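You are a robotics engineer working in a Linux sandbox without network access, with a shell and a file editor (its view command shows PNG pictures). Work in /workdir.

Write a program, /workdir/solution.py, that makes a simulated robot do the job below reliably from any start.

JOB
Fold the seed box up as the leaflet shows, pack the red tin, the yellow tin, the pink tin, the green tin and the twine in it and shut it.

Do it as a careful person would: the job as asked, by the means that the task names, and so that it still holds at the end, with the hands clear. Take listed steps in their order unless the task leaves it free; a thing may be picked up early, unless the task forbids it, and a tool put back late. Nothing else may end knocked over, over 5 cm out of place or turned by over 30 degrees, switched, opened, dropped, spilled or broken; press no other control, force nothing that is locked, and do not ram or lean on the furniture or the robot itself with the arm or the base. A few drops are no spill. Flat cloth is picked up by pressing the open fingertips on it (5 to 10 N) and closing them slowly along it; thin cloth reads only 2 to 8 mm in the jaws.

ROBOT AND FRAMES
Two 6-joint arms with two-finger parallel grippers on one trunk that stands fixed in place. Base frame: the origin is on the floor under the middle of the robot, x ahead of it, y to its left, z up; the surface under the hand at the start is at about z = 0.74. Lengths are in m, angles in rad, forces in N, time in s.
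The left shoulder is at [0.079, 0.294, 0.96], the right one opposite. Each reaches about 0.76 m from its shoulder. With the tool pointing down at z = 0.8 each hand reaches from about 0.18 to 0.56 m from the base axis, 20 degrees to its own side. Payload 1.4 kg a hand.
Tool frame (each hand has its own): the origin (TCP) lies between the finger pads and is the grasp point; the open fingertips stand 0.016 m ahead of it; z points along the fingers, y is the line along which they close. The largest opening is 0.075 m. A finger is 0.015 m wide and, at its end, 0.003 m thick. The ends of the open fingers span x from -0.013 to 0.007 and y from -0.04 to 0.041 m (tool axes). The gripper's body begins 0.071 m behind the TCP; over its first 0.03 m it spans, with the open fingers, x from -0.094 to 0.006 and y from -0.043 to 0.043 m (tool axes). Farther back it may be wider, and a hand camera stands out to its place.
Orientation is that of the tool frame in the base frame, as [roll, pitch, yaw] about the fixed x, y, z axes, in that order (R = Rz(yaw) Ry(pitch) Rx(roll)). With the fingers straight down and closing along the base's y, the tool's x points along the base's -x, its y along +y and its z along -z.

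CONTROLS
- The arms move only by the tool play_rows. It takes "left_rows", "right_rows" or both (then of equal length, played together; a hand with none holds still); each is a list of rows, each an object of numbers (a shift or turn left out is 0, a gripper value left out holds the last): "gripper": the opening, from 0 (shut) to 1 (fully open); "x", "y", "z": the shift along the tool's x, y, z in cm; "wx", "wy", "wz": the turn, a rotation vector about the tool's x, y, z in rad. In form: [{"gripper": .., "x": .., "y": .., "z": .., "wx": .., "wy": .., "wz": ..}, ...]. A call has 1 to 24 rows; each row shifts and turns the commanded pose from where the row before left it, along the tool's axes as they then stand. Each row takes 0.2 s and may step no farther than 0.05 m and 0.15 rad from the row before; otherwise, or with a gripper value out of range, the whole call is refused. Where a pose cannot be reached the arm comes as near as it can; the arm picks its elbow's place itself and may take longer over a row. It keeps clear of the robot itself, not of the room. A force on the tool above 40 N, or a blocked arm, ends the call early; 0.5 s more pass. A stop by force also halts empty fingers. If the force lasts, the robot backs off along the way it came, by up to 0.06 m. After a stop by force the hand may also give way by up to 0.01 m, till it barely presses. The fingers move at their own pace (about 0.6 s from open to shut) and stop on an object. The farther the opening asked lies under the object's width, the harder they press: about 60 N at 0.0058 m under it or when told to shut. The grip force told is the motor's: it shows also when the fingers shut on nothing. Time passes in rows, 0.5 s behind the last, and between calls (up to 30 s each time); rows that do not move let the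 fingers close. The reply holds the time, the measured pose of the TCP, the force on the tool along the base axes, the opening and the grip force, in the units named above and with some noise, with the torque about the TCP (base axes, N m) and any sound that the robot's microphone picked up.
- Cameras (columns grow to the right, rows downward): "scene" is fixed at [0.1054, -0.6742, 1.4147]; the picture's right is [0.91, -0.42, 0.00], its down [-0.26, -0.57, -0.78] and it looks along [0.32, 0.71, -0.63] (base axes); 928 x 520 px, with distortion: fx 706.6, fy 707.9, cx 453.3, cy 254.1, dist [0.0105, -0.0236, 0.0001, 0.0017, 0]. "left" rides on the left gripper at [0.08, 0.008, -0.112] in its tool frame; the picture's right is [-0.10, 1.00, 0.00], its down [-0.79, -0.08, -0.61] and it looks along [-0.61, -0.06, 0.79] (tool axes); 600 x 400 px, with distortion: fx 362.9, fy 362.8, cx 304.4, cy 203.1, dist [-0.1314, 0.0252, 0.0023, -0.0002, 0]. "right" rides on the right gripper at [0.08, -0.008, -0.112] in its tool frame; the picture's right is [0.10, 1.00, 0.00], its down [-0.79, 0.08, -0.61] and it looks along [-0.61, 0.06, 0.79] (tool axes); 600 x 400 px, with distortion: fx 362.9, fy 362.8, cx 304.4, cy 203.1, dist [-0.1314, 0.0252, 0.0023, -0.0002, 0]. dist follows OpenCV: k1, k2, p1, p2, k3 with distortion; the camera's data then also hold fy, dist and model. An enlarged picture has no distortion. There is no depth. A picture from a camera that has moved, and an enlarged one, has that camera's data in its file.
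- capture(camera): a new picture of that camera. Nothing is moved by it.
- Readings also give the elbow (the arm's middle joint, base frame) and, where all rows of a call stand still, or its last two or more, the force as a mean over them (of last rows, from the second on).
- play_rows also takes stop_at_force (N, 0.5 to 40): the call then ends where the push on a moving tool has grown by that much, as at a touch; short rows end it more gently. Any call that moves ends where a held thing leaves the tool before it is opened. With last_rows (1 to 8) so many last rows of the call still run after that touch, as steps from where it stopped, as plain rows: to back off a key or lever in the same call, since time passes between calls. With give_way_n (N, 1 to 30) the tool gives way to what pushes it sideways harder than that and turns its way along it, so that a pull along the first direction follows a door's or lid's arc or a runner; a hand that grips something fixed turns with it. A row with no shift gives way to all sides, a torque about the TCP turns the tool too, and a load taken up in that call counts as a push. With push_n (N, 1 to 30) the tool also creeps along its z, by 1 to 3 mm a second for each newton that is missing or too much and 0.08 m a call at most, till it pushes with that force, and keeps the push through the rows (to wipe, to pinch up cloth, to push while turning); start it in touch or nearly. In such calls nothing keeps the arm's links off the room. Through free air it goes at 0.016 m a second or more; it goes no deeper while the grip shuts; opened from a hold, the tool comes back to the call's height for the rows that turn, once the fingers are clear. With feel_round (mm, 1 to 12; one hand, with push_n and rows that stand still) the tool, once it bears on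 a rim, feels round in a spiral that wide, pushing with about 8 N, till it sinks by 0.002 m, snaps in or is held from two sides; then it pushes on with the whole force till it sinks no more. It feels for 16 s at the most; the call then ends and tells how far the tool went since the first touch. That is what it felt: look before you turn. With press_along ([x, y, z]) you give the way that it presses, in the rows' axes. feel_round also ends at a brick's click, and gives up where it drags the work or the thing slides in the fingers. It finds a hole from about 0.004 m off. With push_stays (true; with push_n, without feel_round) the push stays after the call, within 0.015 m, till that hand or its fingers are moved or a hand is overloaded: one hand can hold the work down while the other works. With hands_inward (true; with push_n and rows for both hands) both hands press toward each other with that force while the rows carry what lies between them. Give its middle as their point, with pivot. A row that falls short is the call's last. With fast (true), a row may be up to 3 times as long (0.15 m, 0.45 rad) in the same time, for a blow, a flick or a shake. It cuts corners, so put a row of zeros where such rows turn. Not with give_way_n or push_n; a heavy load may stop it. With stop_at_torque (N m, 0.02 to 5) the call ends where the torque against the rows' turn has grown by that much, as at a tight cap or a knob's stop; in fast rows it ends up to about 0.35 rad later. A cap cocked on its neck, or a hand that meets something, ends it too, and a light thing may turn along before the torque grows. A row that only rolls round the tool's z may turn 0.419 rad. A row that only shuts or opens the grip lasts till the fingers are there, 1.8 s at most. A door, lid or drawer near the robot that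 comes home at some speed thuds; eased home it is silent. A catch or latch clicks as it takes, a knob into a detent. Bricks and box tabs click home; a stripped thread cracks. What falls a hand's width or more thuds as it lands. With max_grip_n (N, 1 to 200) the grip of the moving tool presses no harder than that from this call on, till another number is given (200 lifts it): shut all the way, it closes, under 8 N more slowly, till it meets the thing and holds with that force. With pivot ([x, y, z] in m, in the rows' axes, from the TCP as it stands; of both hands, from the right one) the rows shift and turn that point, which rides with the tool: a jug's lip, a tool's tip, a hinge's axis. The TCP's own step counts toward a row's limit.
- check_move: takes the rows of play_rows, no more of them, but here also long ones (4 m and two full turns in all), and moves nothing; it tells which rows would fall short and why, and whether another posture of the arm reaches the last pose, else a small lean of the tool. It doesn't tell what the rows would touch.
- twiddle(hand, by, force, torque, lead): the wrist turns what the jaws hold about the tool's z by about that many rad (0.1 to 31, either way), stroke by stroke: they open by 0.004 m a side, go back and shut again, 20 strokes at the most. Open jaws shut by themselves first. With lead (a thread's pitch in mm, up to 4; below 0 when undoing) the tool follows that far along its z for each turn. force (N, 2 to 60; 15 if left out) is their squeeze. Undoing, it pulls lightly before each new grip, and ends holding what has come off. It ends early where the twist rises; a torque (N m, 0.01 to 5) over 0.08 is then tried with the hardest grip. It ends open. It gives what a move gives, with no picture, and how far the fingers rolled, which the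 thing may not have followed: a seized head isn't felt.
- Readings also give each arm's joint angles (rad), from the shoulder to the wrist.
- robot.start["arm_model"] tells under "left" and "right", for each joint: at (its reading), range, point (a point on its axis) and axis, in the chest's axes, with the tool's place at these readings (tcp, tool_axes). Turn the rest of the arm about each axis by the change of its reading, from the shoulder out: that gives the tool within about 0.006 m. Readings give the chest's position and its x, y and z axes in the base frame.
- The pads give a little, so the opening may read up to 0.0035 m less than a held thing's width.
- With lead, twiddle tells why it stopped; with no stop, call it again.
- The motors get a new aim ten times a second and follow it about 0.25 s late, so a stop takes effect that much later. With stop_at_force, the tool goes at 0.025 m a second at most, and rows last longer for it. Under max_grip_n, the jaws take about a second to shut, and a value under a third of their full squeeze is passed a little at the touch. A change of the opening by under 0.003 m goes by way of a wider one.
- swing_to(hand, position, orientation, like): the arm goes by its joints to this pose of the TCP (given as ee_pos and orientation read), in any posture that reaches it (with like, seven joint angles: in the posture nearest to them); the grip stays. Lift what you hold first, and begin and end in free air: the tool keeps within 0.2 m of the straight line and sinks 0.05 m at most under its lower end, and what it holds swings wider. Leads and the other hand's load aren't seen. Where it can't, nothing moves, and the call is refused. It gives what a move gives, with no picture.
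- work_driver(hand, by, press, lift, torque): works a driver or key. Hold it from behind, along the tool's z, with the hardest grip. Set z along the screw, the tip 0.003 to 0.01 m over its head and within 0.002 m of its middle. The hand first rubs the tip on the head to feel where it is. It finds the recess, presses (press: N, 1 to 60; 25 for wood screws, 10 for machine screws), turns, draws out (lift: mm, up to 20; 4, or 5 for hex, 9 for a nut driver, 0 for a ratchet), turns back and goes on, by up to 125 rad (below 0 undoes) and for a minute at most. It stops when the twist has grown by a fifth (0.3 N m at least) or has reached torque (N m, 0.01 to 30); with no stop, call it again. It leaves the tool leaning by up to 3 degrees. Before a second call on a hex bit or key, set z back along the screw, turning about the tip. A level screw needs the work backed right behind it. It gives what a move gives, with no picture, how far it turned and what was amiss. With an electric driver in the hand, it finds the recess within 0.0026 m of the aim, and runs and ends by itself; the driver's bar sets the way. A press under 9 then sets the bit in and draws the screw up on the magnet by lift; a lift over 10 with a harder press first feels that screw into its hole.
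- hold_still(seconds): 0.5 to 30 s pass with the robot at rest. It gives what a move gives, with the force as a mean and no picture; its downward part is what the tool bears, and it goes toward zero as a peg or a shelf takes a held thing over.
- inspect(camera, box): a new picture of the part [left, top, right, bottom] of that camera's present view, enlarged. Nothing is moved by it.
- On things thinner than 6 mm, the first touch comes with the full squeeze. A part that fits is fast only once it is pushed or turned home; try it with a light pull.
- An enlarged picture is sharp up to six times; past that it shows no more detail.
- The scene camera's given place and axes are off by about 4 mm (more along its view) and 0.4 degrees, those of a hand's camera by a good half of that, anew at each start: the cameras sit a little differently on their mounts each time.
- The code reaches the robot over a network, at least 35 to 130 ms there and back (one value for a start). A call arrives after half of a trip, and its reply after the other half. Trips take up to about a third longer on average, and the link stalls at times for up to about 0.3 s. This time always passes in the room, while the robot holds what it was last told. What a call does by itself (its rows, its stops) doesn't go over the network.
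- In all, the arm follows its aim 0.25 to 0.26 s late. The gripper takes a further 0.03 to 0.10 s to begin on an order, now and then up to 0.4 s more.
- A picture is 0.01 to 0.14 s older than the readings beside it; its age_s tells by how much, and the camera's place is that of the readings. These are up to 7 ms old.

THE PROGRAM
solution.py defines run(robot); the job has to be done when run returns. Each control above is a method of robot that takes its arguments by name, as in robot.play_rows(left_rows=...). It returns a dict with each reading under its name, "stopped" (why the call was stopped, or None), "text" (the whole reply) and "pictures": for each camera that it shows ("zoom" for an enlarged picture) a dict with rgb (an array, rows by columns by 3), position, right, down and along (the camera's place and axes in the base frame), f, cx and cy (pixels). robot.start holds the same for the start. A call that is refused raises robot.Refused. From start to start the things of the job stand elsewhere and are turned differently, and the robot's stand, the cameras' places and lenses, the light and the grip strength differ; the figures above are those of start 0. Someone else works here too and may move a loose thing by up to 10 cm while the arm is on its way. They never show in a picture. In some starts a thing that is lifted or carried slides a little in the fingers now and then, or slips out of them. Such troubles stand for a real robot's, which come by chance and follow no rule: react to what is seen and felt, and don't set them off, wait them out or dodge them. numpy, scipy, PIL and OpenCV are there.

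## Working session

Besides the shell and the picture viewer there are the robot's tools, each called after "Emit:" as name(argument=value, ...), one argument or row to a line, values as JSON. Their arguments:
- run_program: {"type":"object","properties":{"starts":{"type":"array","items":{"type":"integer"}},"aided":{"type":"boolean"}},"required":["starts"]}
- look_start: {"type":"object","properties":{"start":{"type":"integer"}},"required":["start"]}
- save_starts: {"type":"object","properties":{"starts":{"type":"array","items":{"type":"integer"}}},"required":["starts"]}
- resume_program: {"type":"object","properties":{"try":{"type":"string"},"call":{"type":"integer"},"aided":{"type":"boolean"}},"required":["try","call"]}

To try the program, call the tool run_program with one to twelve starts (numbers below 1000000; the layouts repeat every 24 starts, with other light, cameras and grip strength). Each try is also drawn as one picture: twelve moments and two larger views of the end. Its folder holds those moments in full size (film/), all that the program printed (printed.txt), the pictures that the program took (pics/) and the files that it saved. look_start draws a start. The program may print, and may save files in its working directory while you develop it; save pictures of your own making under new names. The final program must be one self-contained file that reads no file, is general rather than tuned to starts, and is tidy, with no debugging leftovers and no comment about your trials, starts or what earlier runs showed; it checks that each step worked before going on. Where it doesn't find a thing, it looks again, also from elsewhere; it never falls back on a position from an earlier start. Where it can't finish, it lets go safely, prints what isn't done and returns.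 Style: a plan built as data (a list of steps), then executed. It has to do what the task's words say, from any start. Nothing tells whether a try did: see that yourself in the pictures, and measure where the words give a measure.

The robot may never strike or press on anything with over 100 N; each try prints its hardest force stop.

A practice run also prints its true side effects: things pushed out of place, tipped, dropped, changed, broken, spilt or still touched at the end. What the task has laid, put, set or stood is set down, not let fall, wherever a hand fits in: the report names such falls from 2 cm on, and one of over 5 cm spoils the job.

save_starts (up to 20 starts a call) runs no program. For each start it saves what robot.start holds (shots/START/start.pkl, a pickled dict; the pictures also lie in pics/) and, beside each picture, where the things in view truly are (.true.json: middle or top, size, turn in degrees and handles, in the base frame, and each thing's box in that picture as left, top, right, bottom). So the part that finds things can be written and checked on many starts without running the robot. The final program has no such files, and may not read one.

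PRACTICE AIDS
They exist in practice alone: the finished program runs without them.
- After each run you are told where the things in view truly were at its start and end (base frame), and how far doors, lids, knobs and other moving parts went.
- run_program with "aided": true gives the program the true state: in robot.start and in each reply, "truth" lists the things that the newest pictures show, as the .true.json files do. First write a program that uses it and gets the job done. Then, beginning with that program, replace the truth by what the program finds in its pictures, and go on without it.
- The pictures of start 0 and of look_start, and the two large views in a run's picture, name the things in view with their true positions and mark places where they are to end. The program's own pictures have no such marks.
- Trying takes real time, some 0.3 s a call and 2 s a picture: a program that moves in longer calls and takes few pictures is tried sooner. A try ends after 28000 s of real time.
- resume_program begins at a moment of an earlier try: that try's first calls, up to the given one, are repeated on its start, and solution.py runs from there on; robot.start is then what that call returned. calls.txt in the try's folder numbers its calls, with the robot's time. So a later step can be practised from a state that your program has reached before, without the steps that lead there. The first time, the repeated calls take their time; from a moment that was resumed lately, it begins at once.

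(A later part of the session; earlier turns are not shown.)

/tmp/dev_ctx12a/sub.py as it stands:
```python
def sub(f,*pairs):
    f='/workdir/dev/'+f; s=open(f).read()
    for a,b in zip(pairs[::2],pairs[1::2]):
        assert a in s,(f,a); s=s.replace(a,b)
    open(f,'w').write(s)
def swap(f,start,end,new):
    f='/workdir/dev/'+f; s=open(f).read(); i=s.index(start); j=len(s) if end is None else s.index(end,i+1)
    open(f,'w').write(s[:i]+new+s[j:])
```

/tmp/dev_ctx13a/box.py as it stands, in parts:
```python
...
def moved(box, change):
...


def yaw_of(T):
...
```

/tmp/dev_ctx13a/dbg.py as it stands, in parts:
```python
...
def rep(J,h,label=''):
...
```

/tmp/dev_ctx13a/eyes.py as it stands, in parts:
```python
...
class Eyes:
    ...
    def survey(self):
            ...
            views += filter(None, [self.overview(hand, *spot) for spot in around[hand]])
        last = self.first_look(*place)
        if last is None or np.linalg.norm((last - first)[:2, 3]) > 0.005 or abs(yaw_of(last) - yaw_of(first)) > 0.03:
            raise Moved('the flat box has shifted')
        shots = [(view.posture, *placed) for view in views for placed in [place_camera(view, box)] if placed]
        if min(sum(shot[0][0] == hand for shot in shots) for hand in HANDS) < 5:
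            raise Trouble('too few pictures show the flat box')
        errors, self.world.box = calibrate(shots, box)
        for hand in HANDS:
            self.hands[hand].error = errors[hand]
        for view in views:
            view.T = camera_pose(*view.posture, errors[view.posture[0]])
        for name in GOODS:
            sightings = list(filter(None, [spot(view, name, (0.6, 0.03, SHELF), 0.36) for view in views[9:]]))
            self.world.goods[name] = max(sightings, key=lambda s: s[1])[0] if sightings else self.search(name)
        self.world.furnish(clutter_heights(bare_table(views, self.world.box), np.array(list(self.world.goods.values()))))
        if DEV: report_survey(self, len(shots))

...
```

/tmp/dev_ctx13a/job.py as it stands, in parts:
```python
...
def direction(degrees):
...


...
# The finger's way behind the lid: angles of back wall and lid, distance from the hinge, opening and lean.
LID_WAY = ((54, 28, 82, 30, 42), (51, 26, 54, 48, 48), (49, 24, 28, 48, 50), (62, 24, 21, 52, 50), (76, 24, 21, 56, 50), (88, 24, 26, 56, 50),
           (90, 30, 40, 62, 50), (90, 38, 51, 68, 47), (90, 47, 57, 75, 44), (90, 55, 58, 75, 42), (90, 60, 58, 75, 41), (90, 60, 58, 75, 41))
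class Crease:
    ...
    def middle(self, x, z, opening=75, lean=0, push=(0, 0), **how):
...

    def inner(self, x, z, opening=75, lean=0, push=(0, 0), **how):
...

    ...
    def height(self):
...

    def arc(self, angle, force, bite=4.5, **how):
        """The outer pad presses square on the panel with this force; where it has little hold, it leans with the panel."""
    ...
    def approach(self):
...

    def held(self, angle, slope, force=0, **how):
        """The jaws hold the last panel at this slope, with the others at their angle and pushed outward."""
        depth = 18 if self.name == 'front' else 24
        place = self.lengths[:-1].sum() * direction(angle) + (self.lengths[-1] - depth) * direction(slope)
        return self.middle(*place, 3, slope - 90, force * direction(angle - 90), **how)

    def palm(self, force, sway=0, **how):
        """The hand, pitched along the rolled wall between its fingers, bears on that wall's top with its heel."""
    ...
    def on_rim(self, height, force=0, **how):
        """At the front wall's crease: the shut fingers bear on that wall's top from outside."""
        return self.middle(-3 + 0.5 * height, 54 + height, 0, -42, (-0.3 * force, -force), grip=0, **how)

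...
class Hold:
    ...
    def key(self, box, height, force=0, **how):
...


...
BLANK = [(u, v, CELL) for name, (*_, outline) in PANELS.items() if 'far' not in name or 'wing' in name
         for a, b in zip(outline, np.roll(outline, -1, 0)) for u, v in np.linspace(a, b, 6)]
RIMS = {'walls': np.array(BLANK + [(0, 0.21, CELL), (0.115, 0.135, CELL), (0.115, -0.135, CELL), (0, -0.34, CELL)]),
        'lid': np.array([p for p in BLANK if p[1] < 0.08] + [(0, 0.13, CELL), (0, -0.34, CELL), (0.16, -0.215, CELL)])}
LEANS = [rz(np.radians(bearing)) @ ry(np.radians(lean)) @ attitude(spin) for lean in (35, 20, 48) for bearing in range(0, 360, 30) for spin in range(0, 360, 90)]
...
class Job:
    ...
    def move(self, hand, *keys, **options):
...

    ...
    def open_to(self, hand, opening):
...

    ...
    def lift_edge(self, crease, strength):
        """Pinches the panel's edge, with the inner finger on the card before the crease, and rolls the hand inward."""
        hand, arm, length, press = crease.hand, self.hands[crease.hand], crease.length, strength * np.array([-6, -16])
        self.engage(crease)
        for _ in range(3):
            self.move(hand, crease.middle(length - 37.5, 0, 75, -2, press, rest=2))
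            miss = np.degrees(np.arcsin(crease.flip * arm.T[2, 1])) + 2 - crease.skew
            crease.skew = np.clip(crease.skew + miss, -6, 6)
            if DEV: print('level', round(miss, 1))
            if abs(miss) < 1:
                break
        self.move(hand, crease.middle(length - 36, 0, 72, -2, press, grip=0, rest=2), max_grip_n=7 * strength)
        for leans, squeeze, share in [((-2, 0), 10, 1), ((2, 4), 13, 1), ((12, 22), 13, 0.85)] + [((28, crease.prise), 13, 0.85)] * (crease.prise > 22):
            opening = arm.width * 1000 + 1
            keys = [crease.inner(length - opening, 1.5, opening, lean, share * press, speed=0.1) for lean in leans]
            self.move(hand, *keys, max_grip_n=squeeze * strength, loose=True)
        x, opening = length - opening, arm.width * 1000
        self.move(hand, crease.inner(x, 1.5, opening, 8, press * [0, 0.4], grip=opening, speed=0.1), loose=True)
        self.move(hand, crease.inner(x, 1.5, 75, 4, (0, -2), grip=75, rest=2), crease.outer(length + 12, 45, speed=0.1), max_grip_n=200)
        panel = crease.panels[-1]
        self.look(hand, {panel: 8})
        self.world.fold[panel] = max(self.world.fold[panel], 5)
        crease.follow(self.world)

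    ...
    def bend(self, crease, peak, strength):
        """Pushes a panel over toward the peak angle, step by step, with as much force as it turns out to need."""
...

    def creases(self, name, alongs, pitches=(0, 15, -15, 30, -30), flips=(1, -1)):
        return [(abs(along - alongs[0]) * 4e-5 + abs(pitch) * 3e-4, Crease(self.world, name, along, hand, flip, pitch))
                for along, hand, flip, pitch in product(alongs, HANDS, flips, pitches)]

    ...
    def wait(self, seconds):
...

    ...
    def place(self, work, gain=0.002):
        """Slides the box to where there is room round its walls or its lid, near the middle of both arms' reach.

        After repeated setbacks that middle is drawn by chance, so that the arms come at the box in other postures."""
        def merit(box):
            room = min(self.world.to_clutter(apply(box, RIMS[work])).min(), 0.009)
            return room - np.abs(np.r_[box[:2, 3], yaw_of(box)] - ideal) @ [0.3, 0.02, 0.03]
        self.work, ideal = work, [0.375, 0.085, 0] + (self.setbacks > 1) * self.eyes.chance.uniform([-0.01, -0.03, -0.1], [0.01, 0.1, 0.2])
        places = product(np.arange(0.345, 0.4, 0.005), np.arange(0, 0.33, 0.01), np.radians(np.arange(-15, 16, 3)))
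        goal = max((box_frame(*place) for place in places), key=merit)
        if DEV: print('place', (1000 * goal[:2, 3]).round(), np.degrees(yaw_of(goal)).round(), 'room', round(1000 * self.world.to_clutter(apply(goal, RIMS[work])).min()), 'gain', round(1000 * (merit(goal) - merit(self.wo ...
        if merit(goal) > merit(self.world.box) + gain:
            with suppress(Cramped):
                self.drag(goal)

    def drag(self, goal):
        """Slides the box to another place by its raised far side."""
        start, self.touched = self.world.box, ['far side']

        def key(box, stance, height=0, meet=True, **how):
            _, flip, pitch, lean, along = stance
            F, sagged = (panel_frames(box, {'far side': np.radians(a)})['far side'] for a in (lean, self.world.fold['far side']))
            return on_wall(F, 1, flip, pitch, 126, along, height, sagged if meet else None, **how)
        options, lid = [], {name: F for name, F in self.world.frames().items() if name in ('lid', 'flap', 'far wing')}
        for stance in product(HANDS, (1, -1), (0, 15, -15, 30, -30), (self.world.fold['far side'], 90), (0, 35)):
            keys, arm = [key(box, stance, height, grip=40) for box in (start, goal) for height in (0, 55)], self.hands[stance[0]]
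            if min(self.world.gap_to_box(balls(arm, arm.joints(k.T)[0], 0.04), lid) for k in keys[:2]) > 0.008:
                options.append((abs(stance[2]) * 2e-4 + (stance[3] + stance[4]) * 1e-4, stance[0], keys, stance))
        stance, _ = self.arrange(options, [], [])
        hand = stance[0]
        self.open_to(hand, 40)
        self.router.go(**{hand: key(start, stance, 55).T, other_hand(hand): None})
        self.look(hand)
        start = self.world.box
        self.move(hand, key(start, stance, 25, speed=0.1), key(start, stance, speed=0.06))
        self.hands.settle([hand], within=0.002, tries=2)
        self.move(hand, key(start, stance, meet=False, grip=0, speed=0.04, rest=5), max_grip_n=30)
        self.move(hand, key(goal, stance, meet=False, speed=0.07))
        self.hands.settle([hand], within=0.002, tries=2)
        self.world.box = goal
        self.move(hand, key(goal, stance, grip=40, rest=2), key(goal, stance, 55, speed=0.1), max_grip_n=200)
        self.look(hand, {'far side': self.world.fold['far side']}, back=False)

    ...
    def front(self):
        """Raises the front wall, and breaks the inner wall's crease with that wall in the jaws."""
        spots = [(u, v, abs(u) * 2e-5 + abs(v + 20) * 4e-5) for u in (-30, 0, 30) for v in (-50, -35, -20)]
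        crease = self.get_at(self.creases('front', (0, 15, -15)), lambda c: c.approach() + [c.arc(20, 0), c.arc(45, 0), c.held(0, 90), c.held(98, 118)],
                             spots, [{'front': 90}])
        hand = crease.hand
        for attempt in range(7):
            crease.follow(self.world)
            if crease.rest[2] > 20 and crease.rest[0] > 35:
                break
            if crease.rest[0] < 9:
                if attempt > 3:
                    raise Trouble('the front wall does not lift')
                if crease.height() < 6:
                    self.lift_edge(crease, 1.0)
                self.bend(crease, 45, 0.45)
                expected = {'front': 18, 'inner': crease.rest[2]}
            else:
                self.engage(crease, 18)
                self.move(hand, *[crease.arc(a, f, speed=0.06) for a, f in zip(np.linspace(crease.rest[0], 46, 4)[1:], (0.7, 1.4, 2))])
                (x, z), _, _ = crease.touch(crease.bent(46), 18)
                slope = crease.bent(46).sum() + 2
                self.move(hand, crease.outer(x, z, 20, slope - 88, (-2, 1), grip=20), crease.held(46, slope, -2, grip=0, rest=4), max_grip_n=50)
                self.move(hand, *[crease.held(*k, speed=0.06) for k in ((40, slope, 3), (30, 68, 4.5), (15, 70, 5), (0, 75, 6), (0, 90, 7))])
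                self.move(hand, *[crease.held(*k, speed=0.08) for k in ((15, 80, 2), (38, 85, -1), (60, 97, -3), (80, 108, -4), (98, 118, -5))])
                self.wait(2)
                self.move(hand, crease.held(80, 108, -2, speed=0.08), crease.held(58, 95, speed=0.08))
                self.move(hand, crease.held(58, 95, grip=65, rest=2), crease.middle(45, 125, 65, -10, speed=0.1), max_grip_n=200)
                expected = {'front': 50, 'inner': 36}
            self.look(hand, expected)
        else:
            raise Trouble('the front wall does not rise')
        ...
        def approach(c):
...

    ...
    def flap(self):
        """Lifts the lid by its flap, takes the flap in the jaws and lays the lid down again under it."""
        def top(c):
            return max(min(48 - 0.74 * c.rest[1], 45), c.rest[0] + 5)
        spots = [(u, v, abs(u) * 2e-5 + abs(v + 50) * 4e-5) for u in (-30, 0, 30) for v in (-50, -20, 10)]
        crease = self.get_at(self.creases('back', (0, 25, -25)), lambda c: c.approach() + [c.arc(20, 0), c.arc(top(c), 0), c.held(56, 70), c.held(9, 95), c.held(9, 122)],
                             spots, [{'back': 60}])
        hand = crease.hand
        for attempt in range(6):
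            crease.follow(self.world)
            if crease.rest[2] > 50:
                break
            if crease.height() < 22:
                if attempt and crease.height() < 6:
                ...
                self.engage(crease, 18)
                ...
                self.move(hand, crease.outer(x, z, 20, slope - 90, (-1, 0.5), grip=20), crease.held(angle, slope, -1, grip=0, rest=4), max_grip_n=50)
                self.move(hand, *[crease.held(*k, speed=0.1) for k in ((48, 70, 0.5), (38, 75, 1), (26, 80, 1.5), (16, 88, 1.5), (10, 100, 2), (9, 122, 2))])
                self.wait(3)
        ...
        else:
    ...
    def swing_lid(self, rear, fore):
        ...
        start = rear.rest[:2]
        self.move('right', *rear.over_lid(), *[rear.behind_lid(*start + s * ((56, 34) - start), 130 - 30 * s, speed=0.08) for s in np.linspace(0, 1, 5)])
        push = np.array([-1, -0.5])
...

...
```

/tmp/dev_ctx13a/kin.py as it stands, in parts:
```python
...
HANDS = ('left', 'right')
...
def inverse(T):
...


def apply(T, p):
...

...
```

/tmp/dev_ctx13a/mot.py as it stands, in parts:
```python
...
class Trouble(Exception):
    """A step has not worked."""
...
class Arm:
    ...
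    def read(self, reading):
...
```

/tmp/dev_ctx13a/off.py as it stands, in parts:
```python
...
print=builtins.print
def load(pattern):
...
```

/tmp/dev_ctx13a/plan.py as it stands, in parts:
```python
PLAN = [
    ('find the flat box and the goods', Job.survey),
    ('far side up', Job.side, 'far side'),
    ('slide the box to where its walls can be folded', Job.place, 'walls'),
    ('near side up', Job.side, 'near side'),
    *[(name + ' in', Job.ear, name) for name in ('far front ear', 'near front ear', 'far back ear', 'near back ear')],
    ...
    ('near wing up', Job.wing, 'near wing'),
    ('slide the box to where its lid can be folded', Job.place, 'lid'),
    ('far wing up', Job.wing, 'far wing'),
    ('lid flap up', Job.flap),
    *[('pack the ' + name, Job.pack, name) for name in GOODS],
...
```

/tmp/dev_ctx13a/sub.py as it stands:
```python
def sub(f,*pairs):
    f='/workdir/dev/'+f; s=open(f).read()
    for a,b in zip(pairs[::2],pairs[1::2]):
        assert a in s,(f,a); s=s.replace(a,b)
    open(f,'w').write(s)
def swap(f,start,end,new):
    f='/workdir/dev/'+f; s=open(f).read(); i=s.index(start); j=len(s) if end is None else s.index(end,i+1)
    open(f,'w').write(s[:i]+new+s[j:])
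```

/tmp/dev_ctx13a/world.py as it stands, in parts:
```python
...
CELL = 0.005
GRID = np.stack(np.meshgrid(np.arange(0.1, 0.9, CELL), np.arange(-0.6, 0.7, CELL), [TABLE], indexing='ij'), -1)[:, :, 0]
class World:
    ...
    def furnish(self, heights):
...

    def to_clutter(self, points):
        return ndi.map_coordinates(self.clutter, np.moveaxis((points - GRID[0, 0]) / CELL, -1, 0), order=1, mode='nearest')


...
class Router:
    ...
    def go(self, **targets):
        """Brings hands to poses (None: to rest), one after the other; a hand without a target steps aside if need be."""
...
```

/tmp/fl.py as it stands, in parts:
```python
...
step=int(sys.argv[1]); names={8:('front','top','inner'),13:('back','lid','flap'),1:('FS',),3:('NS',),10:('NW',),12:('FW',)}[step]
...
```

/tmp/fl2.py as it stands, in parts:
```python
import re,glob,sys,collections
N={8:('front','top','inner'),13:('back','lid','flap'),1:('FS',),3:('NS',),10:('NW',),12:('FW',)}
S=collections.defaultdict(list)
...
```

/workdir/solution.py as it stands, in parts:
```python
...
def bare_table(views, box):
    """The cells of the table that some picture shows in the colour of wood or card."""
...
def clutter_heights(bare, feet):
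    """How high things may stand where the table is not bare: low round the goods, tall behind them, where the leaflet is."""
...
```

```bash
cd /workdir; cat > /tmp/e1.py <<'EOF'
exec(open('/workdir/dev/sub.py').read())
sub('job.py',
"LID_WAY = ((54, 28, 82, 30, 42), (51, 26, 54, 48, 48), (49, 24, 28, 48, 50), (62, 24, 21, 52, 50), (76, 24, 21, 56, 50), (88, 24, 26, 56, 50),",
"LID_WAY = ((54, 28, 95, 30, 42), (51, 26, 60, 50, 48), (49, 24, 34, 52, 50), (62, 24, 28, 56, 50), (76, 24, 27, 56, 50), (88, 24, 29, 56, 50),",
"130 - 30 * s, speed=0.08)", "130, speed=0.08)",
'''    def held(self, angle, slope, force=0, **how):
        """The jaws hold the last panel at this slope, with the others at their angle and pushed outward."""''',
'''    def held(self, angle, slope, force=0, pull=0, **how):
        """The jaws hold the last panel at this slope, with the others at their angle, pushed outward and pulled taut."""''',
"force * direction(angle - 90), **how)\n\n    def palm", "force * direction(angle - 90) + pull * direction(angle), **how)\n\n    def palm",
'''        """At the front wall's crease: the shut fingers bear on that wall's top from outside."""
        return self.middle(-3 + 0.5 * height, 54 + height, 0, -42, (-0.3 * force, -force), grip=0, **how)''',
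'''        """At the front wall's crease: the inner fingertip bears on that wall's top, and the outer one keeps it from slipping in."""
        return self.inner(-4.5 + 0.5 * height, 53.5 + height, 12, -42, (-0.3 * force, -force), grip=12, **how)''',
'''        for hand in HANDS:
            self.open_to(hand, 0)
        self.router.go(left=fore''', '''        self.open_to('left', 12)
        self.open_to('right', 0)
        self.router.go(left=fore''',
"[((-2, 0), 10, 1), ((2, 4), 13, 1), ((12, 22), 13, 0.85)] + [((28, crease.prise), 13, 0.85)] * (crease.prise > 22):",
"[((-2, 0), 10, 1), ((2, 4), 13, 1), ((12, 22), 13, 0.85)] + [((28, crease.prise), 14, 1)] * (crease.prise > 22):",
'''            self.move(hand, *keys, max_grip_n=squeeze * strength, loose=True)
        x, opening''', '''            self.move(hand, *keys, max_grip_n=squeeze * strength, loose=True)
        self.wait((7 if crease.prise > 22 else 2) * strength ** 5)
        if DEV: rep(self, hand)
        x, opening''',
'''    def creases(self, name, alongs, pitches=(0, 15, -15, 30, -30), flips=(1, -1)):
        return [(abs(along - alongs[0]) * 4e-5 + abs(pitch) * 3e-4,''','''    def creases(self, name, alongs, pitches=(0, 15, -15, 30, -30), flips=(1, -1)):
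        """The ways to work at a crease, with a cost that favours the first place and the first pitch."""
        return [(abs(along - alongs[0]) * 4e-5 + abs(pitch - pitches[0]) * 3e-4,''',
"self.creases('front', (0, 15, -15)), lambda c: c.approach()", "self.creases('front', (0, 15, -15), (15, 22, 9, 30, 0, -15)), lambda c: c.approach()",
'''                if crease.height() < 6:
                    self.lift_edge(crease, 1.0)
                self.bend(crease, 45, 0.45)''','''                if crease.height() < 6:
                    self.lift_edge(crease, 1 + 0.07 * attempt)
                self.bend(crease, 45, 0.45)''',
"c.arc(top(c), 0), c.held(56, 70), c.held(9, 95)", "c.arc(top(c), 0), c.held(56, 70), c.held(64, 68), c.held(9, 95)",
"abs(u) * 2e-5 + abs(v + 50) * 4e-5) for u in (-30, 0, 30) for v in (-50, -20, 10)]", "abs(u) * 2e-5 + abs(v + 50) * 8e-5) for u in (-30, 0, 30) for v in (-50, -35, -20, 10)]",
'''                self.move(hand, *[crease.held(*k, speed=0.1) for k in ((48, 70, 0.5), (38, 75, 1),''',
'''                self.check_grip(crease)
                self.move(hand, crease.held(56, 64, -1, 4, speed=0.08), crease.held(63, 68, -1.5, 8, speed=0.08, rest=8))
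                self.move(hand, *[crease.held(*k, speed=0.1) for k in ((56, 68, 0, 3), (48, 70, 0.5), (38, 75, 1),''',
'''                self.move(hand, *[crease.held(*k, speed=0.06) for k in ((40, slope, 3),''',
'''                self.check_grip(crease)
                self.move(hand, *[crease.held(*k, speed=0.06) for k in ((40, slope, 3),''',
'''    def creases(self, name''', '''    def check_grip(self, crease):
        if not 0.0008 < self.hands[crease.hand].width < 0.008:
            self.open_to(crease.hand, 60)
            self.world.fold.update(dict.fromkeys(crease.panels, 3.0))
            raise Trouble(f'the {crease.panels[-1]} is not in the jaws')

    def creases(self, name''',
'''        'lid': np.array([p for p in BLANK if p[1] < 0.08] + [(0, 0.13, CELL), (0, -0.34, CELL), (0.16, -0.215, CELL)])}''',
'''        'wing': np.array([p for p in BLANK if p[1] < 0.08] + [(0, 0.13, CELL), (0, -0.33, CELL), (0.16, -0.215, CELL)]),
        'flap': np.array([p for p in BLANK if p[1] < 0.08 and abs(p[0]) < 0.1] + [(0, 0.13, CELL)] + [(u, -0.345, CELL) for u in (-0.04, 0, 0.04)])}''',
'''        self.move(hand, key(goal, stance, meet=False, speed=0.07))''',
'''        aside = moved(start, (0, 0.035, 0))
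        if self.world.snagged() and self.world.to_clutter(apply(aside, BLANK)[np.array(BLANK)[:, 1] > 0]).min() > 0.004:
            with suppress(Trouble):
                self.move(hand, key(aside, stance, meet=False, speed=0.07))
        self.move(hand, key(goal, stance, meet=False, speed=0.07))''',
"Slides the box to where there is room round its walls or its lid,", "Slides the box to where there is room for the work on its walls, wing or flap,",
)
sub('plan.py', '''    ('slide the box to where its lid can be folded', Job.place, 'lid'),
    ('far wing up', Job.wing, 'far wing'),
''','''    ('slide the box to where its far wing can be folded', Job.place, 'wing'),
    ('far wing up', Job.wing, 'far wing'),
    ('slide the box to where its flap can be folded', Job.place, 'flap'),
''')
sub('world.py', '''    def to_clutter(self, points):''','''    def snagged(self):
        """Whether something lies against the flat flap's edge, or on it."""
        return self.to_clutter(apply(self.box, [(u, -0.3145, 0.002) for u in np.linspace(-0.074, 0.074, 9)])).min() < 0.005

    def to_clutter(self, points):''')
sub('eyes.py','''        self.world.furnish(clutter_heights(bare_table(views, self.world.box), np.array(list(self.world.goods.values()))))
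''','''        heights = clutter_heights(bare_table(views, self.world.box), np.array(list(self.world.goods.values())))
        self.world.furnish(heights)
        if self.world.snagged():
            towed = np.all(np.abs(apply(inverse(self.world.box), GRID)[..., :2] - [0, -0.3]) < [0.11, 0.025], -1)
            self.world.furnish(np.maximum(heights, 0.01 * towed))
''')
EOF
python3 /tmp/e1.py; grep -n "def apply" -A3 dev/kin.py; dev/mk d1
sed -i 's/st==14/st==15/; s/st==13/st==14/; s/st==19/st==20/; s/06\[2-9\]/06[6-9]/' /tmp/bl.py; sed -i "s/13:('back'/14:('back'/" /tmp/fl.py /tmp/fl2.py
cat > /tmp/ar.py <<'EOF'
exec(open('/workdir/dev/off.py').read())
class Stop(Exception): pass
def probe(J,step,*a):
    def stop(*a,**k): raise Stop
    J.open_to=stop
    try: step(J,*a)
    except Stop: pass
    except Trouble as e: print('TROUBLE',e)
if __name__=='__main__':
  for s in sys.argv[2:]:
    for k in map(int,sys.argv[1].split(',')):
        try: J=load(f'06[23]_start{s}/ck_{k-(k>13)}_*')
        except IndexError: continue
        print(s,k,(1000*J.world.box[:2,3]).round(),np.degrees(yaw_of(J.world.box)).round(),end=' '); probe(J,*PLAN[k][1:])
EOF
python3 /tmp/ar.py 8,13,14 24 25 26 27 28 29 30 31 32 33 34 35 0 3 7
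```

```text
70:def apply(T, p):
71-    return np.asarray(p) @ T[:3, :3].T + T[:3, 3]
72-
73-
24 8 [369. 137.] -7.0 arrange 0.0067 ['left', 0, 1, 15] [0, -50]
24 13 [374. 149.] -1.0 place [375. 150.] 0.0 room 11 gain 0.5
24 14 [374. 149.] -1.0 arrange 0.0158 ['right', -25, -1, 0] [0, -50]
25 8 [376. 248.] 3.0 arrange 0.0051 ['left', 0, 1, 15] [0, -50]
25 13 [375. 250.] 1.0 place [375. 260.] 0.0 room 15 gain 3.9
25 14 [375. 250.] 1.0 arrange 0.0071 ['right', -25, -1, 30] [0, -50]
26 8 [371.  36.] 1.0 arrange 0.012 ['left', 0, 1, 15] [0, -50]
26 13 [377.  79.] -0.0 place [375.  80.] 0.0 room 46 gain 0.6
26 14 [377.  79.] -0.0 arrange 0.0191 ['right', 0, -1, 0] [0, -50]
28 8 [383. 227.] -3.0 arrange 0.0044 ['left', 0, 1, 15] [0, -50]
28 13 [385. 230.] -3.0 place [375. 240.] 0.0 room 15 gain 7.5
28 14 [385. 230.] -3.0 arrange 0.0055 ['right', -25, -1, 30] [0, -50]
29 8 [379.  97.] 5.0 arrange 0.0097 ['left', 0, 1, 15] [0, -50]
29 13 [380.  89.] -1.0 place [375. 100.] 0.0 room 15 gain 6.2
29 14 [380.  89.] -1.0 arrange 0.0129 ['right', 0, -1, 0] [0, -50]
30 8 [389. 128.] -8.0 arrange 0.005 ['left', -15, 1, 15] [0, -50]
30 13 [386. 169.] -13.0 place [375. 160.] 0.0 room 16 gain 10.3
30 14 [386. 169.] -13.0 arrange 0.0136 ['right', 25, -1, 15] [0, -50]
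31 8 [373.  26.] -8.0 arrange 0.0106 ['left', 0, 1, 15] [0, -50]
32 8 [376.  86.] -2.0 arrange 0.0063 ['left', 0, 1, 15] [0, -50]
32 13 [377.  91.] -1.0 place [375. 100.] 0.0 room 15 gain 2.4
32 14 [377.  91.] -1.0 arrange 0.0181 ['right', -25, -1, 0] [0, -50]
33 8 [364. 258.] 0.0 arrange 0.0068 ['left', 0, 1, 15] [0, -50]
33 13 [384. 261.] -3.0 place [375. 280.] 0.0 room 16 gain 12.9
33 14 [384. 261.] -3.0 arrange 0.0058 ['right', 0, -1, 30] [0, -50]
34 8 [378. 187.] -1.0 arrange 0.005 ['left', 0, 1, 15] [0, -50]
34 13 [381. 141.] -2.0 place [375. 150.] 0.0 room 14 gain 2.5
34 14 [381. 141.] -2.0 arrange 0.0137 ['right', 0, -1, 0] [0, -50]
35 8 [382.  24.] -0.0 arrange 0.0136 ['left', 0, 1, 15] [0, -50]
35 13 [379.  81.] -1.0 place [375.  80.] 0.0 room 49 gain 1.4
35 14 [379.  81.] -1.0 arrange 0.0191 ['right', 0, -1, 0] [0, -50]
0 8 [383. 136.] -11.0 arrange 0.0053 ['left', -15, 1, 15] [0, -50]
0 13 [378. 150.] -0.0 place [375. 150.] 0.0 room 10 gain 1.0
0 14 [378. 150.] -0.0 arrange 0.0141 ['right', -25, -1, 0] [0, -50]
3 8 [369.  20.] -0.0 arrange 0.0136 ['left', 0, 1, 15] [0, -50]
3 13 [374.  28.] -1.0 place [375.  80.] 0.0 room 48 gain 6.4
3 14 [374.  28.] -1.0 arrange 0.0107 ['right', 0, -1, 0] [-30, -50]
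7 8 [375.  25.] 6.0 arrange 0.0132 ['left', 15, 1, 15] [0, -50]
7 13 [377.  82.] -0.0 place [375.  80.] 0.0 room 45 gain 0.5
7 14 [377.  82.] -0.0 arrange 0.0191 ['right', 0, -1, 0] [0, -50]
```

```bash
cd /workdir; python3 - <<'EOF'
exec(open('/workdir/dev/sub.py').read())
sub('job.py',"(u, -0.345, CELL)","(u, -0.338, CELL)")
sub('plan.py',"Job.place, 'flap')","Job.place, 'flap', 0.006)")
EOF
dev/mk d1; cat dev/dry.py | head -30; timeout 500 python3 dev/dry.py 0 2>&1 | tail -8
```

```text
exec(open('/workdir/dev/off.py').read())
import time
maps=pickle.load(open('/workdir/dev/maps.pkl','rb'))
def rep(*a): pass
def snap(*a): pass
def report_good(*a): pass
def play(self,rows,**o):
    for h in rows: a=self[h]; a.q=a.aim.copy(); a.width=max(a.grip,getattr(self,'held',0) if o.get('max_grip_n')==40 or a.width>0.035 and a.grip==0 and getattr(self,'held',0) else 0)
    self.heard+='click'
Hands.play=play; Job.wait=lambda s,t:None
def look(s,h,e=None,back=True): s.world.fold.update({k:v+(3 if 'side' in k and v==70 else 16 if 'wing' in k else 5 if k in('back','lid') and v<10 else 0) for k,v in (e or {}).items()})
Job.look=look; Eyes.picture=lambda s,h:None; Eyes.track=lambda *a,**k:None
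def spot(v,n,f,r): return np.array(f),1
Eyes.sight=lambda s,h,n,f,b:np.array(f)
for s in map(int,sys.argv[1:]):
    J=load(f'054_start{s}/ck_1*'); H,feet=maps[s]; J.world.furnish(H); J.world.goods=dict(zip(GOODS,feet)); J.world.packed={}; print('#####',s)
    for title,step,*args in PLAN[1:int(os.environ.get('U',99))]:
        t0=time.process_time(); J.hands.held=0.041*(step is Job.pack)
        try: print(title[:14],end=': '); step(J,*args)
        except Trouble as e: print('TROUBLE',e,[(f.name,f.line[:90]) for f in traceback.extract_tb(e.__traceback__)[2:-1]]); J.hold=None
way [12, 12, 11, 11, 10, 10, 9, 9]
pack the pink : carry pink tin 6.9 right [40. 44.] [121.  44.] [-55.  20.]
way [12, -41, 11, -55, 10, -72, 9, -93]
pack the green: carry green tin 3.6 right [19. 28.] [63. 28.] [ 55. -32.]
way [12, -210, 11, -225, 10, -245, 9, -268]
pack the twine: carry twine 8.0 right [13. 20.] [54. 20.] [ 0. -6.]
way [11, -332, 11, -348, 10, -368, 9, -390]
lid over and f: TROUBLE a pose is out of the left arm's reach [('tuck_flap', ''), ('move', '')]
```

Emit:
run_program(
  starts=[25,27,28,31,33,35],
  aided=true,
)

```text
start 25: the program ran to its end; ended at 1304 s after 715 calls; force stops 0; side effects: none; picture: runs/066_start25/film.png
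truly, at the start (base frame, m): seed box middle [0.329, 0.241, 0.741], turned 154.0 degrees; red tin middle [0.625, 0.259, 0.755], turned -33.0 degrees; seed box inside top [0.328, 0.239, 0.743], turned 154.0 degrees; yellow tin middle [0.622, 0.194, 0.755], turned -16.0 degrees; pink tin middle [0.619, 0.128, 0.755], turned 1.0 degrees; green tin middle [0.615, 0.062, 0.755], turned 18.0 degrees; twine middle [0.612, -0.004, 0.756], turned -93.0 degrees; red sock middle [0.264, -0.369, 0.767]; dark wooden tray middle [0.328, -0.365, 0.76], turned -90.0 degrees; red sock middle [0.397, -0.365, 0.765]; seed box right side middle [0.219, 0.295, 0.741], turned to 0.0 degrees (shut 90.0, open 0.0); hand towel middle [0.34, -0.166, 0.76]; seed box front wall middle [0.374, 0.332, 0.741], turned to -0.0 degrees (shut 90.0, open 0.0); seed box right front ear middle [0.265, 0.387, 0.741], turned to -0.0 degrees (shut 90.0, open 0.0); seed box right back ear middle [0.174, 0.204, 0.741], turned to 0.0 degrees (shut 90.0, open 0.0); seed box back wall middle [0.283, 0.149, 0.741], turned to -0.0 degrees (shut 90.0, open 0.0)
truly, at the end (base frame, m): seed box middle [0.365, 0.257, 0.741], turned -177.0 degrees; red sock middle [0.264, -0.369, 0.767]; dark wooden tray middle [0.328, -0.365, 0.76], turned -90.0 degrees; red sock middle [0.397, -0.365, 0.765]; seed box wall top middle [0.361, 0.331, 0.793], turned to 87.6 degrees (shut 90.0, open 0.0); seed box right front ear middle [0.294, 0.328, 0.767], turned to 89.6 degrees (shut 90.0, open 0.0); seed box front wall middle [0.361, 0.334, 0.767], turned to 89.4 degrees (shut 90.0, open 0.0); seed box inner wall middle [0.361, 0.327, 0.768], turned to 91.6 degrees (shut 90.0, open 0.0); seed box lid flap middle [0.362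, 0.322, 0.768], turned to 86.2 degrees (shut 90.0, open 0.0); seed box lid middle [0.365, 0.25, 0.791], turned to 93.5 degrees (shut 90.0, open 0.0); seed box right lid wing middle [0.277, 0.249, 0.772], turned to 102.7 degrees (shut 90.0, open 0.0); seed box right side middle [0.268, 0.253, 0.767], turned to 89.5 degrees (shut 90.0, open 0.0); green t-shirt middle [0.559, 0.555, 0.779]; hand towel middle [0.34, -0.166, 0.76]; seed box left side middle [0.461, 0.262, 0.767], turned to 89.5 degrees (shut 90.0, open 0.0); seed box right back ear middle [0.3, 0.181, 0.767], turned to 89.4 degrees (shut 90.0, open 0.0)
truly, parts that move: seed box right side turns from 90 (shut) to 0 (open) degrees: 0 at the start, 0 to 143.8 on the way, 89.5 at the end; seed box front wall turns from 90 (shut) to 0 (open) degrees: -0 at the start, -1.8 to 91.1 on the way, 89.4 at the end; seed box right front ear turns from 90 (shut) to 0 (open) degrees: -0 at the start, -16.9 to 151.8 on the way, 89.6 at the end; seed box right back ear turns from 90 (shut) to 0 (open) degrees: 0 at the start, -17.1 to 151.3 on the way, 89.4 at the end; seed box back wall turns from 90 (shut) to 0 (open) degrees: -0 at the start, -2.6 to 90.5 on the way, 87.7 at the end; seed box lid turns from 90 (shut) to 0 (open) degrees: -0 at the start, -0.1 to 93.5 on the way, 93.5 at the end; seed box left lid wing turns from 90 (shut) to 0 (open) degrees: 0 at the start, 0 to 172 on the way, 102.2 at the end; seed box left back ear turns from 90 (shut) to 0 (open) degrees: 0 at the start, -3.2 to 150.7 on the way, 89.4 at the end

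start 27: the program ran to its end; ended at 1777 s after 918 calls; force stops 1, the hardest at 40 N; side effects: none; picture: runs/066_start27/film.png
truly, at the start (base frame, m): seed box middle [0.305, -0.009, 0.742], turned 180.0 degrees; red tin middle [0.553, -0.126, 0.755], turned 143.0 degrees; seed box inside top [0.305, -0.011, 0.743], turned 180.0 degrees; yellow tin middle [0.561, -0.061, 0.755], turned 160.0 degrees; pink tin middle [0.569, 0.005, 0.755], turned 177.0 degrees; green tin middle [0.577, 0.07, 0.755], turned -166.0 degrees; twine middle [0.585, 0.136, 0.756], turned 83.0 degrees; seed box lid middle [0.305, -0.209, 0.742], turned to 0.5 degrees (shut 90.0, open 0.0); seed box left lid wing middle [0.416, -0.212, 0.742], turned to -0.0 degrees (shut 90.0, open 0.0); seed box back wall middle [0.305, -0.112, 0.742], turned to 0.0 degrees (shut 90.0, open 0.0); seed box left back ear middle [0.427, -0.111, 0.742], turned to 0.1 degrees (shut 90.0, open 0.0); seed box lid flap middle [0.305, -0.301, 0.743], turned to 0.1 degrees (shut 90.0, open 0.0); seed box left side middle [0.427, -0.01, 0.742], turned to -0.0 degrees (shut 90.0, open 0.0); seed box right lid wing middle [0.193, -0.212, 0.742], turned to -0.0 degrees (shut 90.0, open 0.0); seed box front wall middle [0.305, 0.093, 0.742], turned to -0.0 degrees (shut 90.0, open 0.0); seed box wall top middle [0.305, 0.122, 0.742], turned to 0.0 degrees (shut 90.0, open 0.0)
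truly, at the end (base frame, m): seed box middle [0.376, 0.09, 0.741], turned -178.0 degrees; hand towel middle [0.348, -0.36, 0.759]; red sock middle [0.264, -0.569, 0.767]; red sock middle [0.397, -0.565, 0.765]; dark wooden tray middle [0.328, -0.565, 0.76], turned -90.0 degrees; green t-shirt middle [0.573, 0.402, 0.779]; seed box wall top middle [0.373, 0.164, 0.793], turned to 84.7 degrees (shut 90.0, open 0.0); seed box front wall middle [0.373, 0.167, 0.767], turned to 89.5 degrees (shut 90.0, open 0.0); seed box inner wall middle [0.373, 0.16, 0.768], turned to 94.4 degrees (shut 90.0, open 0.0); seed box lid flap middle [0.374, 0.155, 0.768], turned to 86.1 degrees (shut 90.0, open 0.0); folded grey t-shirt middle [0.623, -0.535, 0.771], turned -89.0 degrees; folded blue t-shirt middle [0.633, -0.531, 0.75], turned -91.0 degrees
truly, parts that move: seed box lid turns from 90 (shut) to 0 (open) degrees: 0.5 at the start, -0.1 to 93.7 on the way, 93.7 at the end; seed box left lid wing turns from 90 (shut) to 0 (open) degrees: -0 at the start, -0 to 172 on the way, 102.1 at the end; seed box back wall turns from 90 (shut) to 0 (open) degrees: 0 at the start, -1.2 to 90.5 on the way, 87.7 at the end; seed box left back ear turns from 90 (shut) to 0 (open) degrees: 0.1 at the start, -7.3 to 151.3 on the way, 89.6 at the end; seed box lid flap turns from 90 (shut) to 0 (open) degrees: 0.1 at the start, -0.4 to 111.4 on the way, 86.1 at the end; seed box left side turns from 90 (shut) to 0 (open) degrees: -0 at the start, -0 to 139.6 on the way, 89.5 at the end; seed box right lid wing turns from 90 (shut) to 0 (open) degrees: -0 at the start, -0 to 172 on the way, 102.8 at the end; seed box front wall turns from 90 (shut) to 0 (open) degrees: -0 at the start,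 -1.7 to 91.4 on the way, 89.5 at the end

start 28: the program ran to its end; ended at 1220 s after 658 calls; force stops 0; side effects: none; picture: runs/066_start28/film.png
truly, at the start (base frame, m): seed box middle [0.358, 0.262, 0.741], turned -179.0 degrees; red tin middle [0.573, 0.266, 0.755], turned -26.0 degrees; seed box inside top [0.358, 0.26, 0.743], turned -179.0 degrees; yellow tin middle [0.578, 0.2, 0.755], turned -9.0 degrees; pink tin middle [0.583, 0.134, 0.755], turned 8.0 degrees; green tin middle [0.588, 0.068, 0.755], turned 25.0 degrees; twine middle [0.593, 0.002, 0.756], turned -86.0 degrees; red sock middle [0.264, -0.369, 0.767]; dark wooden tray middle [0.328, -0.365, 0.76], turned -90.0 degrees; red sock middle [0.397, -0.365, 0.765]; seed box right side middle [0.235, 0.259, 0.741], turned to 0.0 degrees (shut 90.0, open 0.0); seed box right front ear middle [0.233, 0.361, 0.741], turned to -0.0 degrees (shut 90.0, open 0.0); seed box front wall middle [0.355, 0.364, 0.741], turned to -0.0 degrees (shut 90.0, open 0.0); seed box wall top middle [0.354, 0.393, 0.741], turned to -0.0 degrees (shut 90.0, open 0.0); seed box right back ear middle [0.238, 0.157, 0.741], turned to 0.0 degrees (shut 90.0, open 0.0); seed box inner wall middle [0.354, 0.421, 0.741], turned to -0.0 degrees (shut 90.0, open 0.0)
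truly, at the end (base frame, m): seed box middle [0.375, 0.263, 0.741], turned -180.0 degrees; red sock middle [0.264, -0.369, 0.767]; dark wooden tray middle [0.328, -0.365, 0.76], turned -90.0 degrees; red sock middle [0.397, -0.365, 0.765]; seed box wall top middle [0.375, 0.337, 0.793], turned to 88.3 degrees (shut 90.0, open 0.0); seed box front wall middle [0.375, 0.34, 0.767], turned to 89.4 degrees (shut 90.0, open 0.0); seed box inner wall middle [0.375, 0.333, 0.768], turned to 90.9 degrees (shut 90.0, open 0.0); seed box lid flap middle [0.375, 0.328, 0.767], turned to 85.6 degrees (shut 90.0, open 0.0); seed box right side middle [0.278, 0.263, 0.767], turned to 89.6 degrees (shut 90.0, open 0.0); seed box right lid wing middle [0.287, 0.259, 0.771], turned to 101.4 degrees (shut 90.0, open 0.0); seed box lid middle [0.375, 0.256, 0.79], turned to 94.2 degrees (shut 90.0, open 0.0); seed box left front ear middle [0.442, 0.337, 0.767], turned to 89.6 degrees (shut 90.0, open 0.0); hand towel middle [0.34, -0.167, 0.76]; green t-shirt middle [0.565, 0.538, 0.779]; seed box left lid wing middle [0.463, 0.259, 0.771], turned to 102.0 degrees (shut 90.0, open 0.0); seed box right back ear middle [0.307, 0.19, 0.767], turned to 89.6 degrees (shut 90.0, open 0.0)
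truly, parts that move: seed box right side turns from 90 (shut) to 0 (open) degrees: 0 at the start, 0 to 141.2 on the way, 89.6 at the end; seed box right front ear turns from 90 (shut) to 0 (open) degrees: -0 at the start, -10.6 to 151.9 on the way, 89.6 at the end; seed box front wall turns from 90 (shut) to 0 (open) degrees: -0 at the start, -3.2 to 92.1 on the way, 89.4 at the end; seed box wall top turns from 90 (shut) to 0 (open) degrees: -0 at the start, -0.1 to 90 on the way, 88.3 at the end; seed box right back ear turns from 90 (shut) to 0 (open) degrees: 0 at the start, -10.8 to 151.8 on the way, 89.6 at the end; seed box inner wall turns from 90 (shut) to 0 (open) degrees: -0 at the start, -0 to 122.7 on the way, 90.9 at the end; seed box right lid wing turns from 90 (shut) to 0 (open) degrees: 0 at the start, 0 to 172 on the way, 101.4 at the end; seed box lid turns from 90 (shut) to 0 (open) degrees: 0 at the start, -0.2 to 94.2 on the way, 94.2 at the end

start 31: the program ran to its end; ended at 1480 s after 747 calls; force stops 0; side effects: none; picture: runs/066_start31/film.png
truly, at the start (base frame, m): seed box middle [0.295, 0.017, 0.741], turned 156.0 degrees; red tin middle [0.604, -0.138, 0.755], turned 153.0 degrees; seed box inside top [0.294, 0.016, 0.743], turned 156.0 degrees; yellow tin middle [0.601, -0.072, 0.755], turned 170.0 degrees; pink tin middle [0.598, -0.006, 0.755], turned -173.0 degrees; green tin middle [0.595, 0.06, 0.755], turned -156.0 degrees; twine middle [0.592, 0.125, 0.756], turned 93.0 degrees; seed box inner wall middle [0.36, 0.163, 0.741], turned to -0.0 degrees (shut 90.0, open 0.0); seed box wall top middle [0.348, 0.137, 0.741], turned to -0.0 degrees (shut 90.0, open 0.0); seed box front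 wall middle [0.336, 0.111, 0.741], turned to -0.0 degrees (shut 90.0, open 0.0); seed box right front ear middle [0.225, 0.16, 0.741], turned to -0.0 degrees (shut 90.0, open 0.0); seed box left front ear middle [0.448, 0.061, 0.741], turned to -0.0 degrees (shut 90.0, open 0.0); seed box left lid wing middle [0.315, -0.213, 0.741], turned to 0.0 degrees (shut 90.0, open 0.0); seed box left back ear middle [0.365, -0.125, 0.741], turned to 0.0 degrees (shut 90.0, open 0.0); seed box lid middle [0.214, -0.165, 0.741], turned to -0.0 degrees (shut 90.0, open 0.0); seed box back wall middle [0.253, -0.076, 0.741], turned to -0.0 degrees (shut 90.0, open 0.0)
truly, at the end (base frame, m): seed box middle [0.38, 0.089, 0.741], turned 179.0 degrees; hand towel middle [0.34, -0.367, 0.76]; red sock middle [0.264, -0.569, 0.767]; red sock middle [0.397, -0.565, 0.765]; dark wooden tray middle [0.328, -0.565, 0.76], turned -90.0 degrees; green t-shirt middle [0.565, 0.337, 0.779]; seed box wall top middle [0.381, 0.163, 0.793], turned to 88.0 degrees (shut 90.0, open 0.0); seed box right front ear middle [0.313, 0.164, 0.767], turned to 89.6 degrees (shut 90.0, open 0.0); seed box front wall middle [0.381, 0.166, 0.767], turned to 89.4 degrees (shut 90.0, open 0.0); folded grey t-shirt middle [0.623, -0.535, 0.771], turned -89.0 degrees; seed box inner wall middle [0.381, 0.159, 0.768], turned to 91.2 degrees (shut 90.0, open 0.0); seed box lid flap middle [0.381, 0.155, 0.768], turned to 86.0 degrees (shut 90.0, open 0.0); folded blue t-shirt middle [0.633, -0.531, 0.75], turned -91.0 degrees
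truly, parts that move: seed box inner wall turns from 90 (shut) to 0 (open) degrees: -0 at the start, -0.4 to 123.1 on the way, 91.2 at the end; seed box wall top turns from 90 (shut) to 0 (open) degrees: -0 at the start, -0.3 to 89.1 on the way, 88 at the end; seed box front wall turns from 90 (shut) to 0 (open) degrees: -0 at the start, -4.1 to 92.9 on the way, 89.4 at the end; seed box right front ear turns from 90 (shut) to 0 (open) degrees: -0 at the start, -8.9 to 152.1 on the way, 89.6 at the end; seed box left front ear turns from 90 (shut) to 0 (open) degrees: -0 at the start, -0.5 to 151.4 on the way, 89.6 at the end; seed box left lid wing turns from 90 (shut) to 0 (open) degrees: 0 at the start, 0 to 171.7 on the way, 101.6 at the end; seed box left back ear turns from 90 (shut) to 0 (open) degrees: 0 at the start, 0 to 151.1 on the way, 89.6 at the end; seed box lid turns from 90 (shut) to 0 (open) degrees: -0 at the start, -0.1 to 93.8 on the way, 93.8 at the end

start 33: the program ran to its end; ended at 1587 s after 824 calls; force stops 0; side effects: none; picture: runs/066_start33/film.png
truly, at the start (base frame, m): seed box middle [0.298, 0.263, 0.741], turned 177.0 degrees; red tin middle [0.622, 0.008, 0.755], turned 147.0 degrees; seed box inside top [0.298, 0.261, 0.743], turned 177.0 degrees; yellow tin middle [0.625, 0.073, 0.755], turned 164.0 degrees; pink tin middle [0.629, 0.139, 0.755], turned -179.0 degrees; green tin middle [0.633, 0.205, 0.755], turned -162.0 degrees; twine middle [0.637, 0.271, 0.756], turned 87.0 degrees; red sock middle [0.264, -0.369, 0.767]; dark wooden tray middle [0.328, -0.365, 0.76], turned -90.0 degrees; red sock middle [0.397, -0.365, 0.765]; seed box back wall middle [0.292, 0.161, 0.741],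 turned to -0.0 degrees (shut 90.0, open 0.0); hand towel middle [0.34, -0.167, 0.76]; seed box left side middle [0.42, 0.257, 0.741], turned to 0.0 degrees (shut 90.0, open 0.0); seed box front wall middle [0.303, 0.365, 0.741], turned to -0.0 degrees (shut 90.0, open 0.0); seed box left back ear middle [0.414, 0.155, 0.741], turned to 0.0 degrees (shut 90.0, open 0.0); seed box right side middle [0.176, 0.269, 0.741], turned to 0.0 degrees (shut 90.0, open 0.0)
truly, at the end (base frame, m): seed box middle [0.399, 0.25, 0.741], turned 175.0 degrees; red sock middle [0.264, -0.369, 0.767]; dark wooden tray middle [0.328, -0.365, 0.76], turned -90.0 degrees; red sock middle [0.397, -0.365, 0.765]; seed box right front ear middle [0.338, 0.329, 0.767], turned to 89.6 degrees (shut 90.0, open 0.0); seed box wall top middle [0.405, 0.323, 0.793], turned to 85.2 degrees (shut 90.0, open 0.0); seed box front wall middle [0.405, 0.327, 0.767], turned to 89.5 degrees (shut 90.0, open 0.0); seed box inner wall middle [0.405, 0.32, 0.768], turned to 93.9 degrees (shut 90.0, open 0.0); seed box lid flap middle [0.404, 0.315, 0.766], turned to 85.3 degrees (shut 90.0, open 0.0); seed box right side middle [0.302, 0.258, 0.767], turned to 89.6 degrees (shut 90.0, open 0.0); seed box right lid wing middle [0.311, 0.253, 0.771], turned to 101.9 degrees (shut 90.0, open 0.0); seed box lid middle [0.398, 0.243, 0.79], turned to 94.5 degrees (shut 90.0, open 0.0); hand towel middle [0.34, -0.166, 0.76]; seed box right back ear middle [0.324, 0.183, 0.767], turned to 89.6 degrees (shut 90.0, open 0.0); green t-shirt middle [0.586, 0.533, 0.779]; seed box left side middle [0.495, 0.242, 0.767], turned to 89.6 degrees (shut 90.0, open 0.0)
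truly, parts that move: seed box back wall turns from 90 (shut) to 0 (open) degrees: -0 at the start, -0.4 to 90.5 on the way, 87.7 at the end; seed box left side turns from 90 (shut) to 0 (open) degrees: 0 at the start, 0 to 133.8 on the way, 89.6 at the end; seed box front wall turns from 90 (shut) to 0 (open) degrees: -0 at the start, -2.7 to 93.2 on the way, 89.5 at the end; seed box left back ear turns from 90 (shut) to 0 (open) degrees: 0 at the start, -0.2 to 151.4 on the way, 89.6 at the end; seed box right side turns from 90 (shut) to 0 (open) degrees: 0 at the start, 0 to 139.4 on the way, 89.6 at the end; seed box lid turns from 90 (shut) to 0 (open) degrees: 0 at the start, -0.1 to 94.5 on the way, 94.5 at the end; seed box left lid wing turns from 90 (shut) to 0 (open) degrees: 0 at the start, 0 to 170.7 on the way, 101.8 at the end; seed box right lid wing turns from 90 (shut) to 0 (open) degrees: 0 at the start, 0 to 172 on the way, 101.9 at the end

start 35: the program ran to its end; ended at 2037 s after 830 calls; force stops 0; side effects: none; picture: runs/066_start35/film.png
truly, at the start (base frame, m): seed box middle [0.331, 0.062, 0.741], turned 150.0 degrees; red tin middle [0.638, 0.037, 0.755], turned -47.0 degrees; seed box inside top [0.33, 0.06, 0.743], turned 150.0 degrees; yellow tin middle [0.619, -0.026, 0.755], turned -30.0 degrees; pink tin middle [0.6, -0.089, 0.755], turned -13.0 degrees; green tin middle [0.581, -0.152, 0.755], turned 4.0 degrees; twine middle [0.561, -0.215, 0.756], turned -107.0 degrees; seed box right side middle [0.225, 0.123, 0.741], turned to 0.0 degrees (shut 90.0, open 0.0); red sock middle [0.264, -0.569, 0.767]; seed box right back ear middle [0.174, 0.035, 0.741], turned to 0.0 degrees (shut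 90.0, open 0.0); seed box back wall middle [0.279, -0.027, 0.741], turned to -0.0 degrees (shut 90.0, open 0.0); seed box right front ear middle [0.276, 0.212, 0.741], turned to -0.0 degrees (shut 90.0, open 0.0); dark wooden tray middle [0.328, -0.565, 0.76], turned -90.0 degrees; hand towel middle [0.34, -0.367, 0.76]; seed box front wall middle [0.382, 0.15, 0.741], turned to -0.0 degrees (shut 90.0, open 0.0); red sock middle [0.397, -0.565, 0.765]
truly, at the end (base frame, m): seed box middle [0.398, 0.206, 0.765], turned -179.0 degrees; red tin middle [0.445, 0.253, 0.789], turned 42.0 degrees; seed box inside top [0.397, 0.205, 0.767], turned -179.0 degrees; yellow tin middle [0.327, 0.252, 0.759], turned 74.0 degrees; pink tin middle [0.419, 0.212, 0.782], turned -83.0 degrees; green tin middle [0.38, 0.225, 0.772], turned 38.0 degrees; twine middle [0.406, 0.254, 0.78], turned -45.0 degrees; seed box lid flap middle [0.359, 0.013, 0.929], turned to 57.5 degrees (shut 90.0, open 0.0); seed box right lid wing middle [0.288, 0.062, 0.847], turned to 101.9 degrees (shut 90.0, open 0.0); seed box lid middle [0.377, 0.05, 0.855], turned to 7.3 degrees (shut 90.0, open 0.0); seed box left lid wing middle [0.459, 0.064, 0.891], turned to 102.0 degrees (shut 90.0, open 0.0); seed box right back ear middle [0.326, 0.132, 0.773], turned to 89.4 degrees (shut 90.0, open 0.0); seed box back wall middle [0.395, 0.112, 0.783], turned to 45.2 degrees (shut 90.0, open 0.0); seed box left back ear middle [0.459, 0.133, 0.807], turned to 88.3 degrees (shut 90.0, open 0.0); hand towel middle [0.34, -0.367, 0.76]; seed box right side middle [0.297, 0.205, 0.766], turned to 89.0 degrees (shut 90.0, open 0.0)
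truly, parts that move: seed box right side turns from 90 (shut) to 0 (open) degrees: 0 at the start, 0 to 140.3 on the way, 89 at the end; seed box right back ear turns from 90 (shut) to 0 (open) degrees: 0 at the start, -8.7 to 152.3 on the way, 89.4 at the end; seed box back wall turns from 90 (shut) to 0 (open) degrees: -0 at the start, -1.3 to 90.9 on the way, 45.2 at the end; seed box right front ear turns from 90 (shut) to 0 (open) degrees: -0 at the start, -8.5 to 151.4 on the way, 89.6 at the end; seed box front wall turns from 90 (shut) to 0 (open) degrees: -0 at the start, -3.4 to 91.4 on the way, 89.4 at the end; seed box wall top turns from 90 (shut) to 0 (open) degrees: -0 at the start, -0.2 to 90.3 on the way, 87 at the end; seed box inner wall turns from 90 (shut) to 0 (open) degrees: -0 at the start, -0.1 to 122.8 on the way, 92.1 at the end; seed box left lid wing turns from 90 (shut) to 0 (open) degrees: 0 at the start, 0 to 172 on the way, 102 at the end
```

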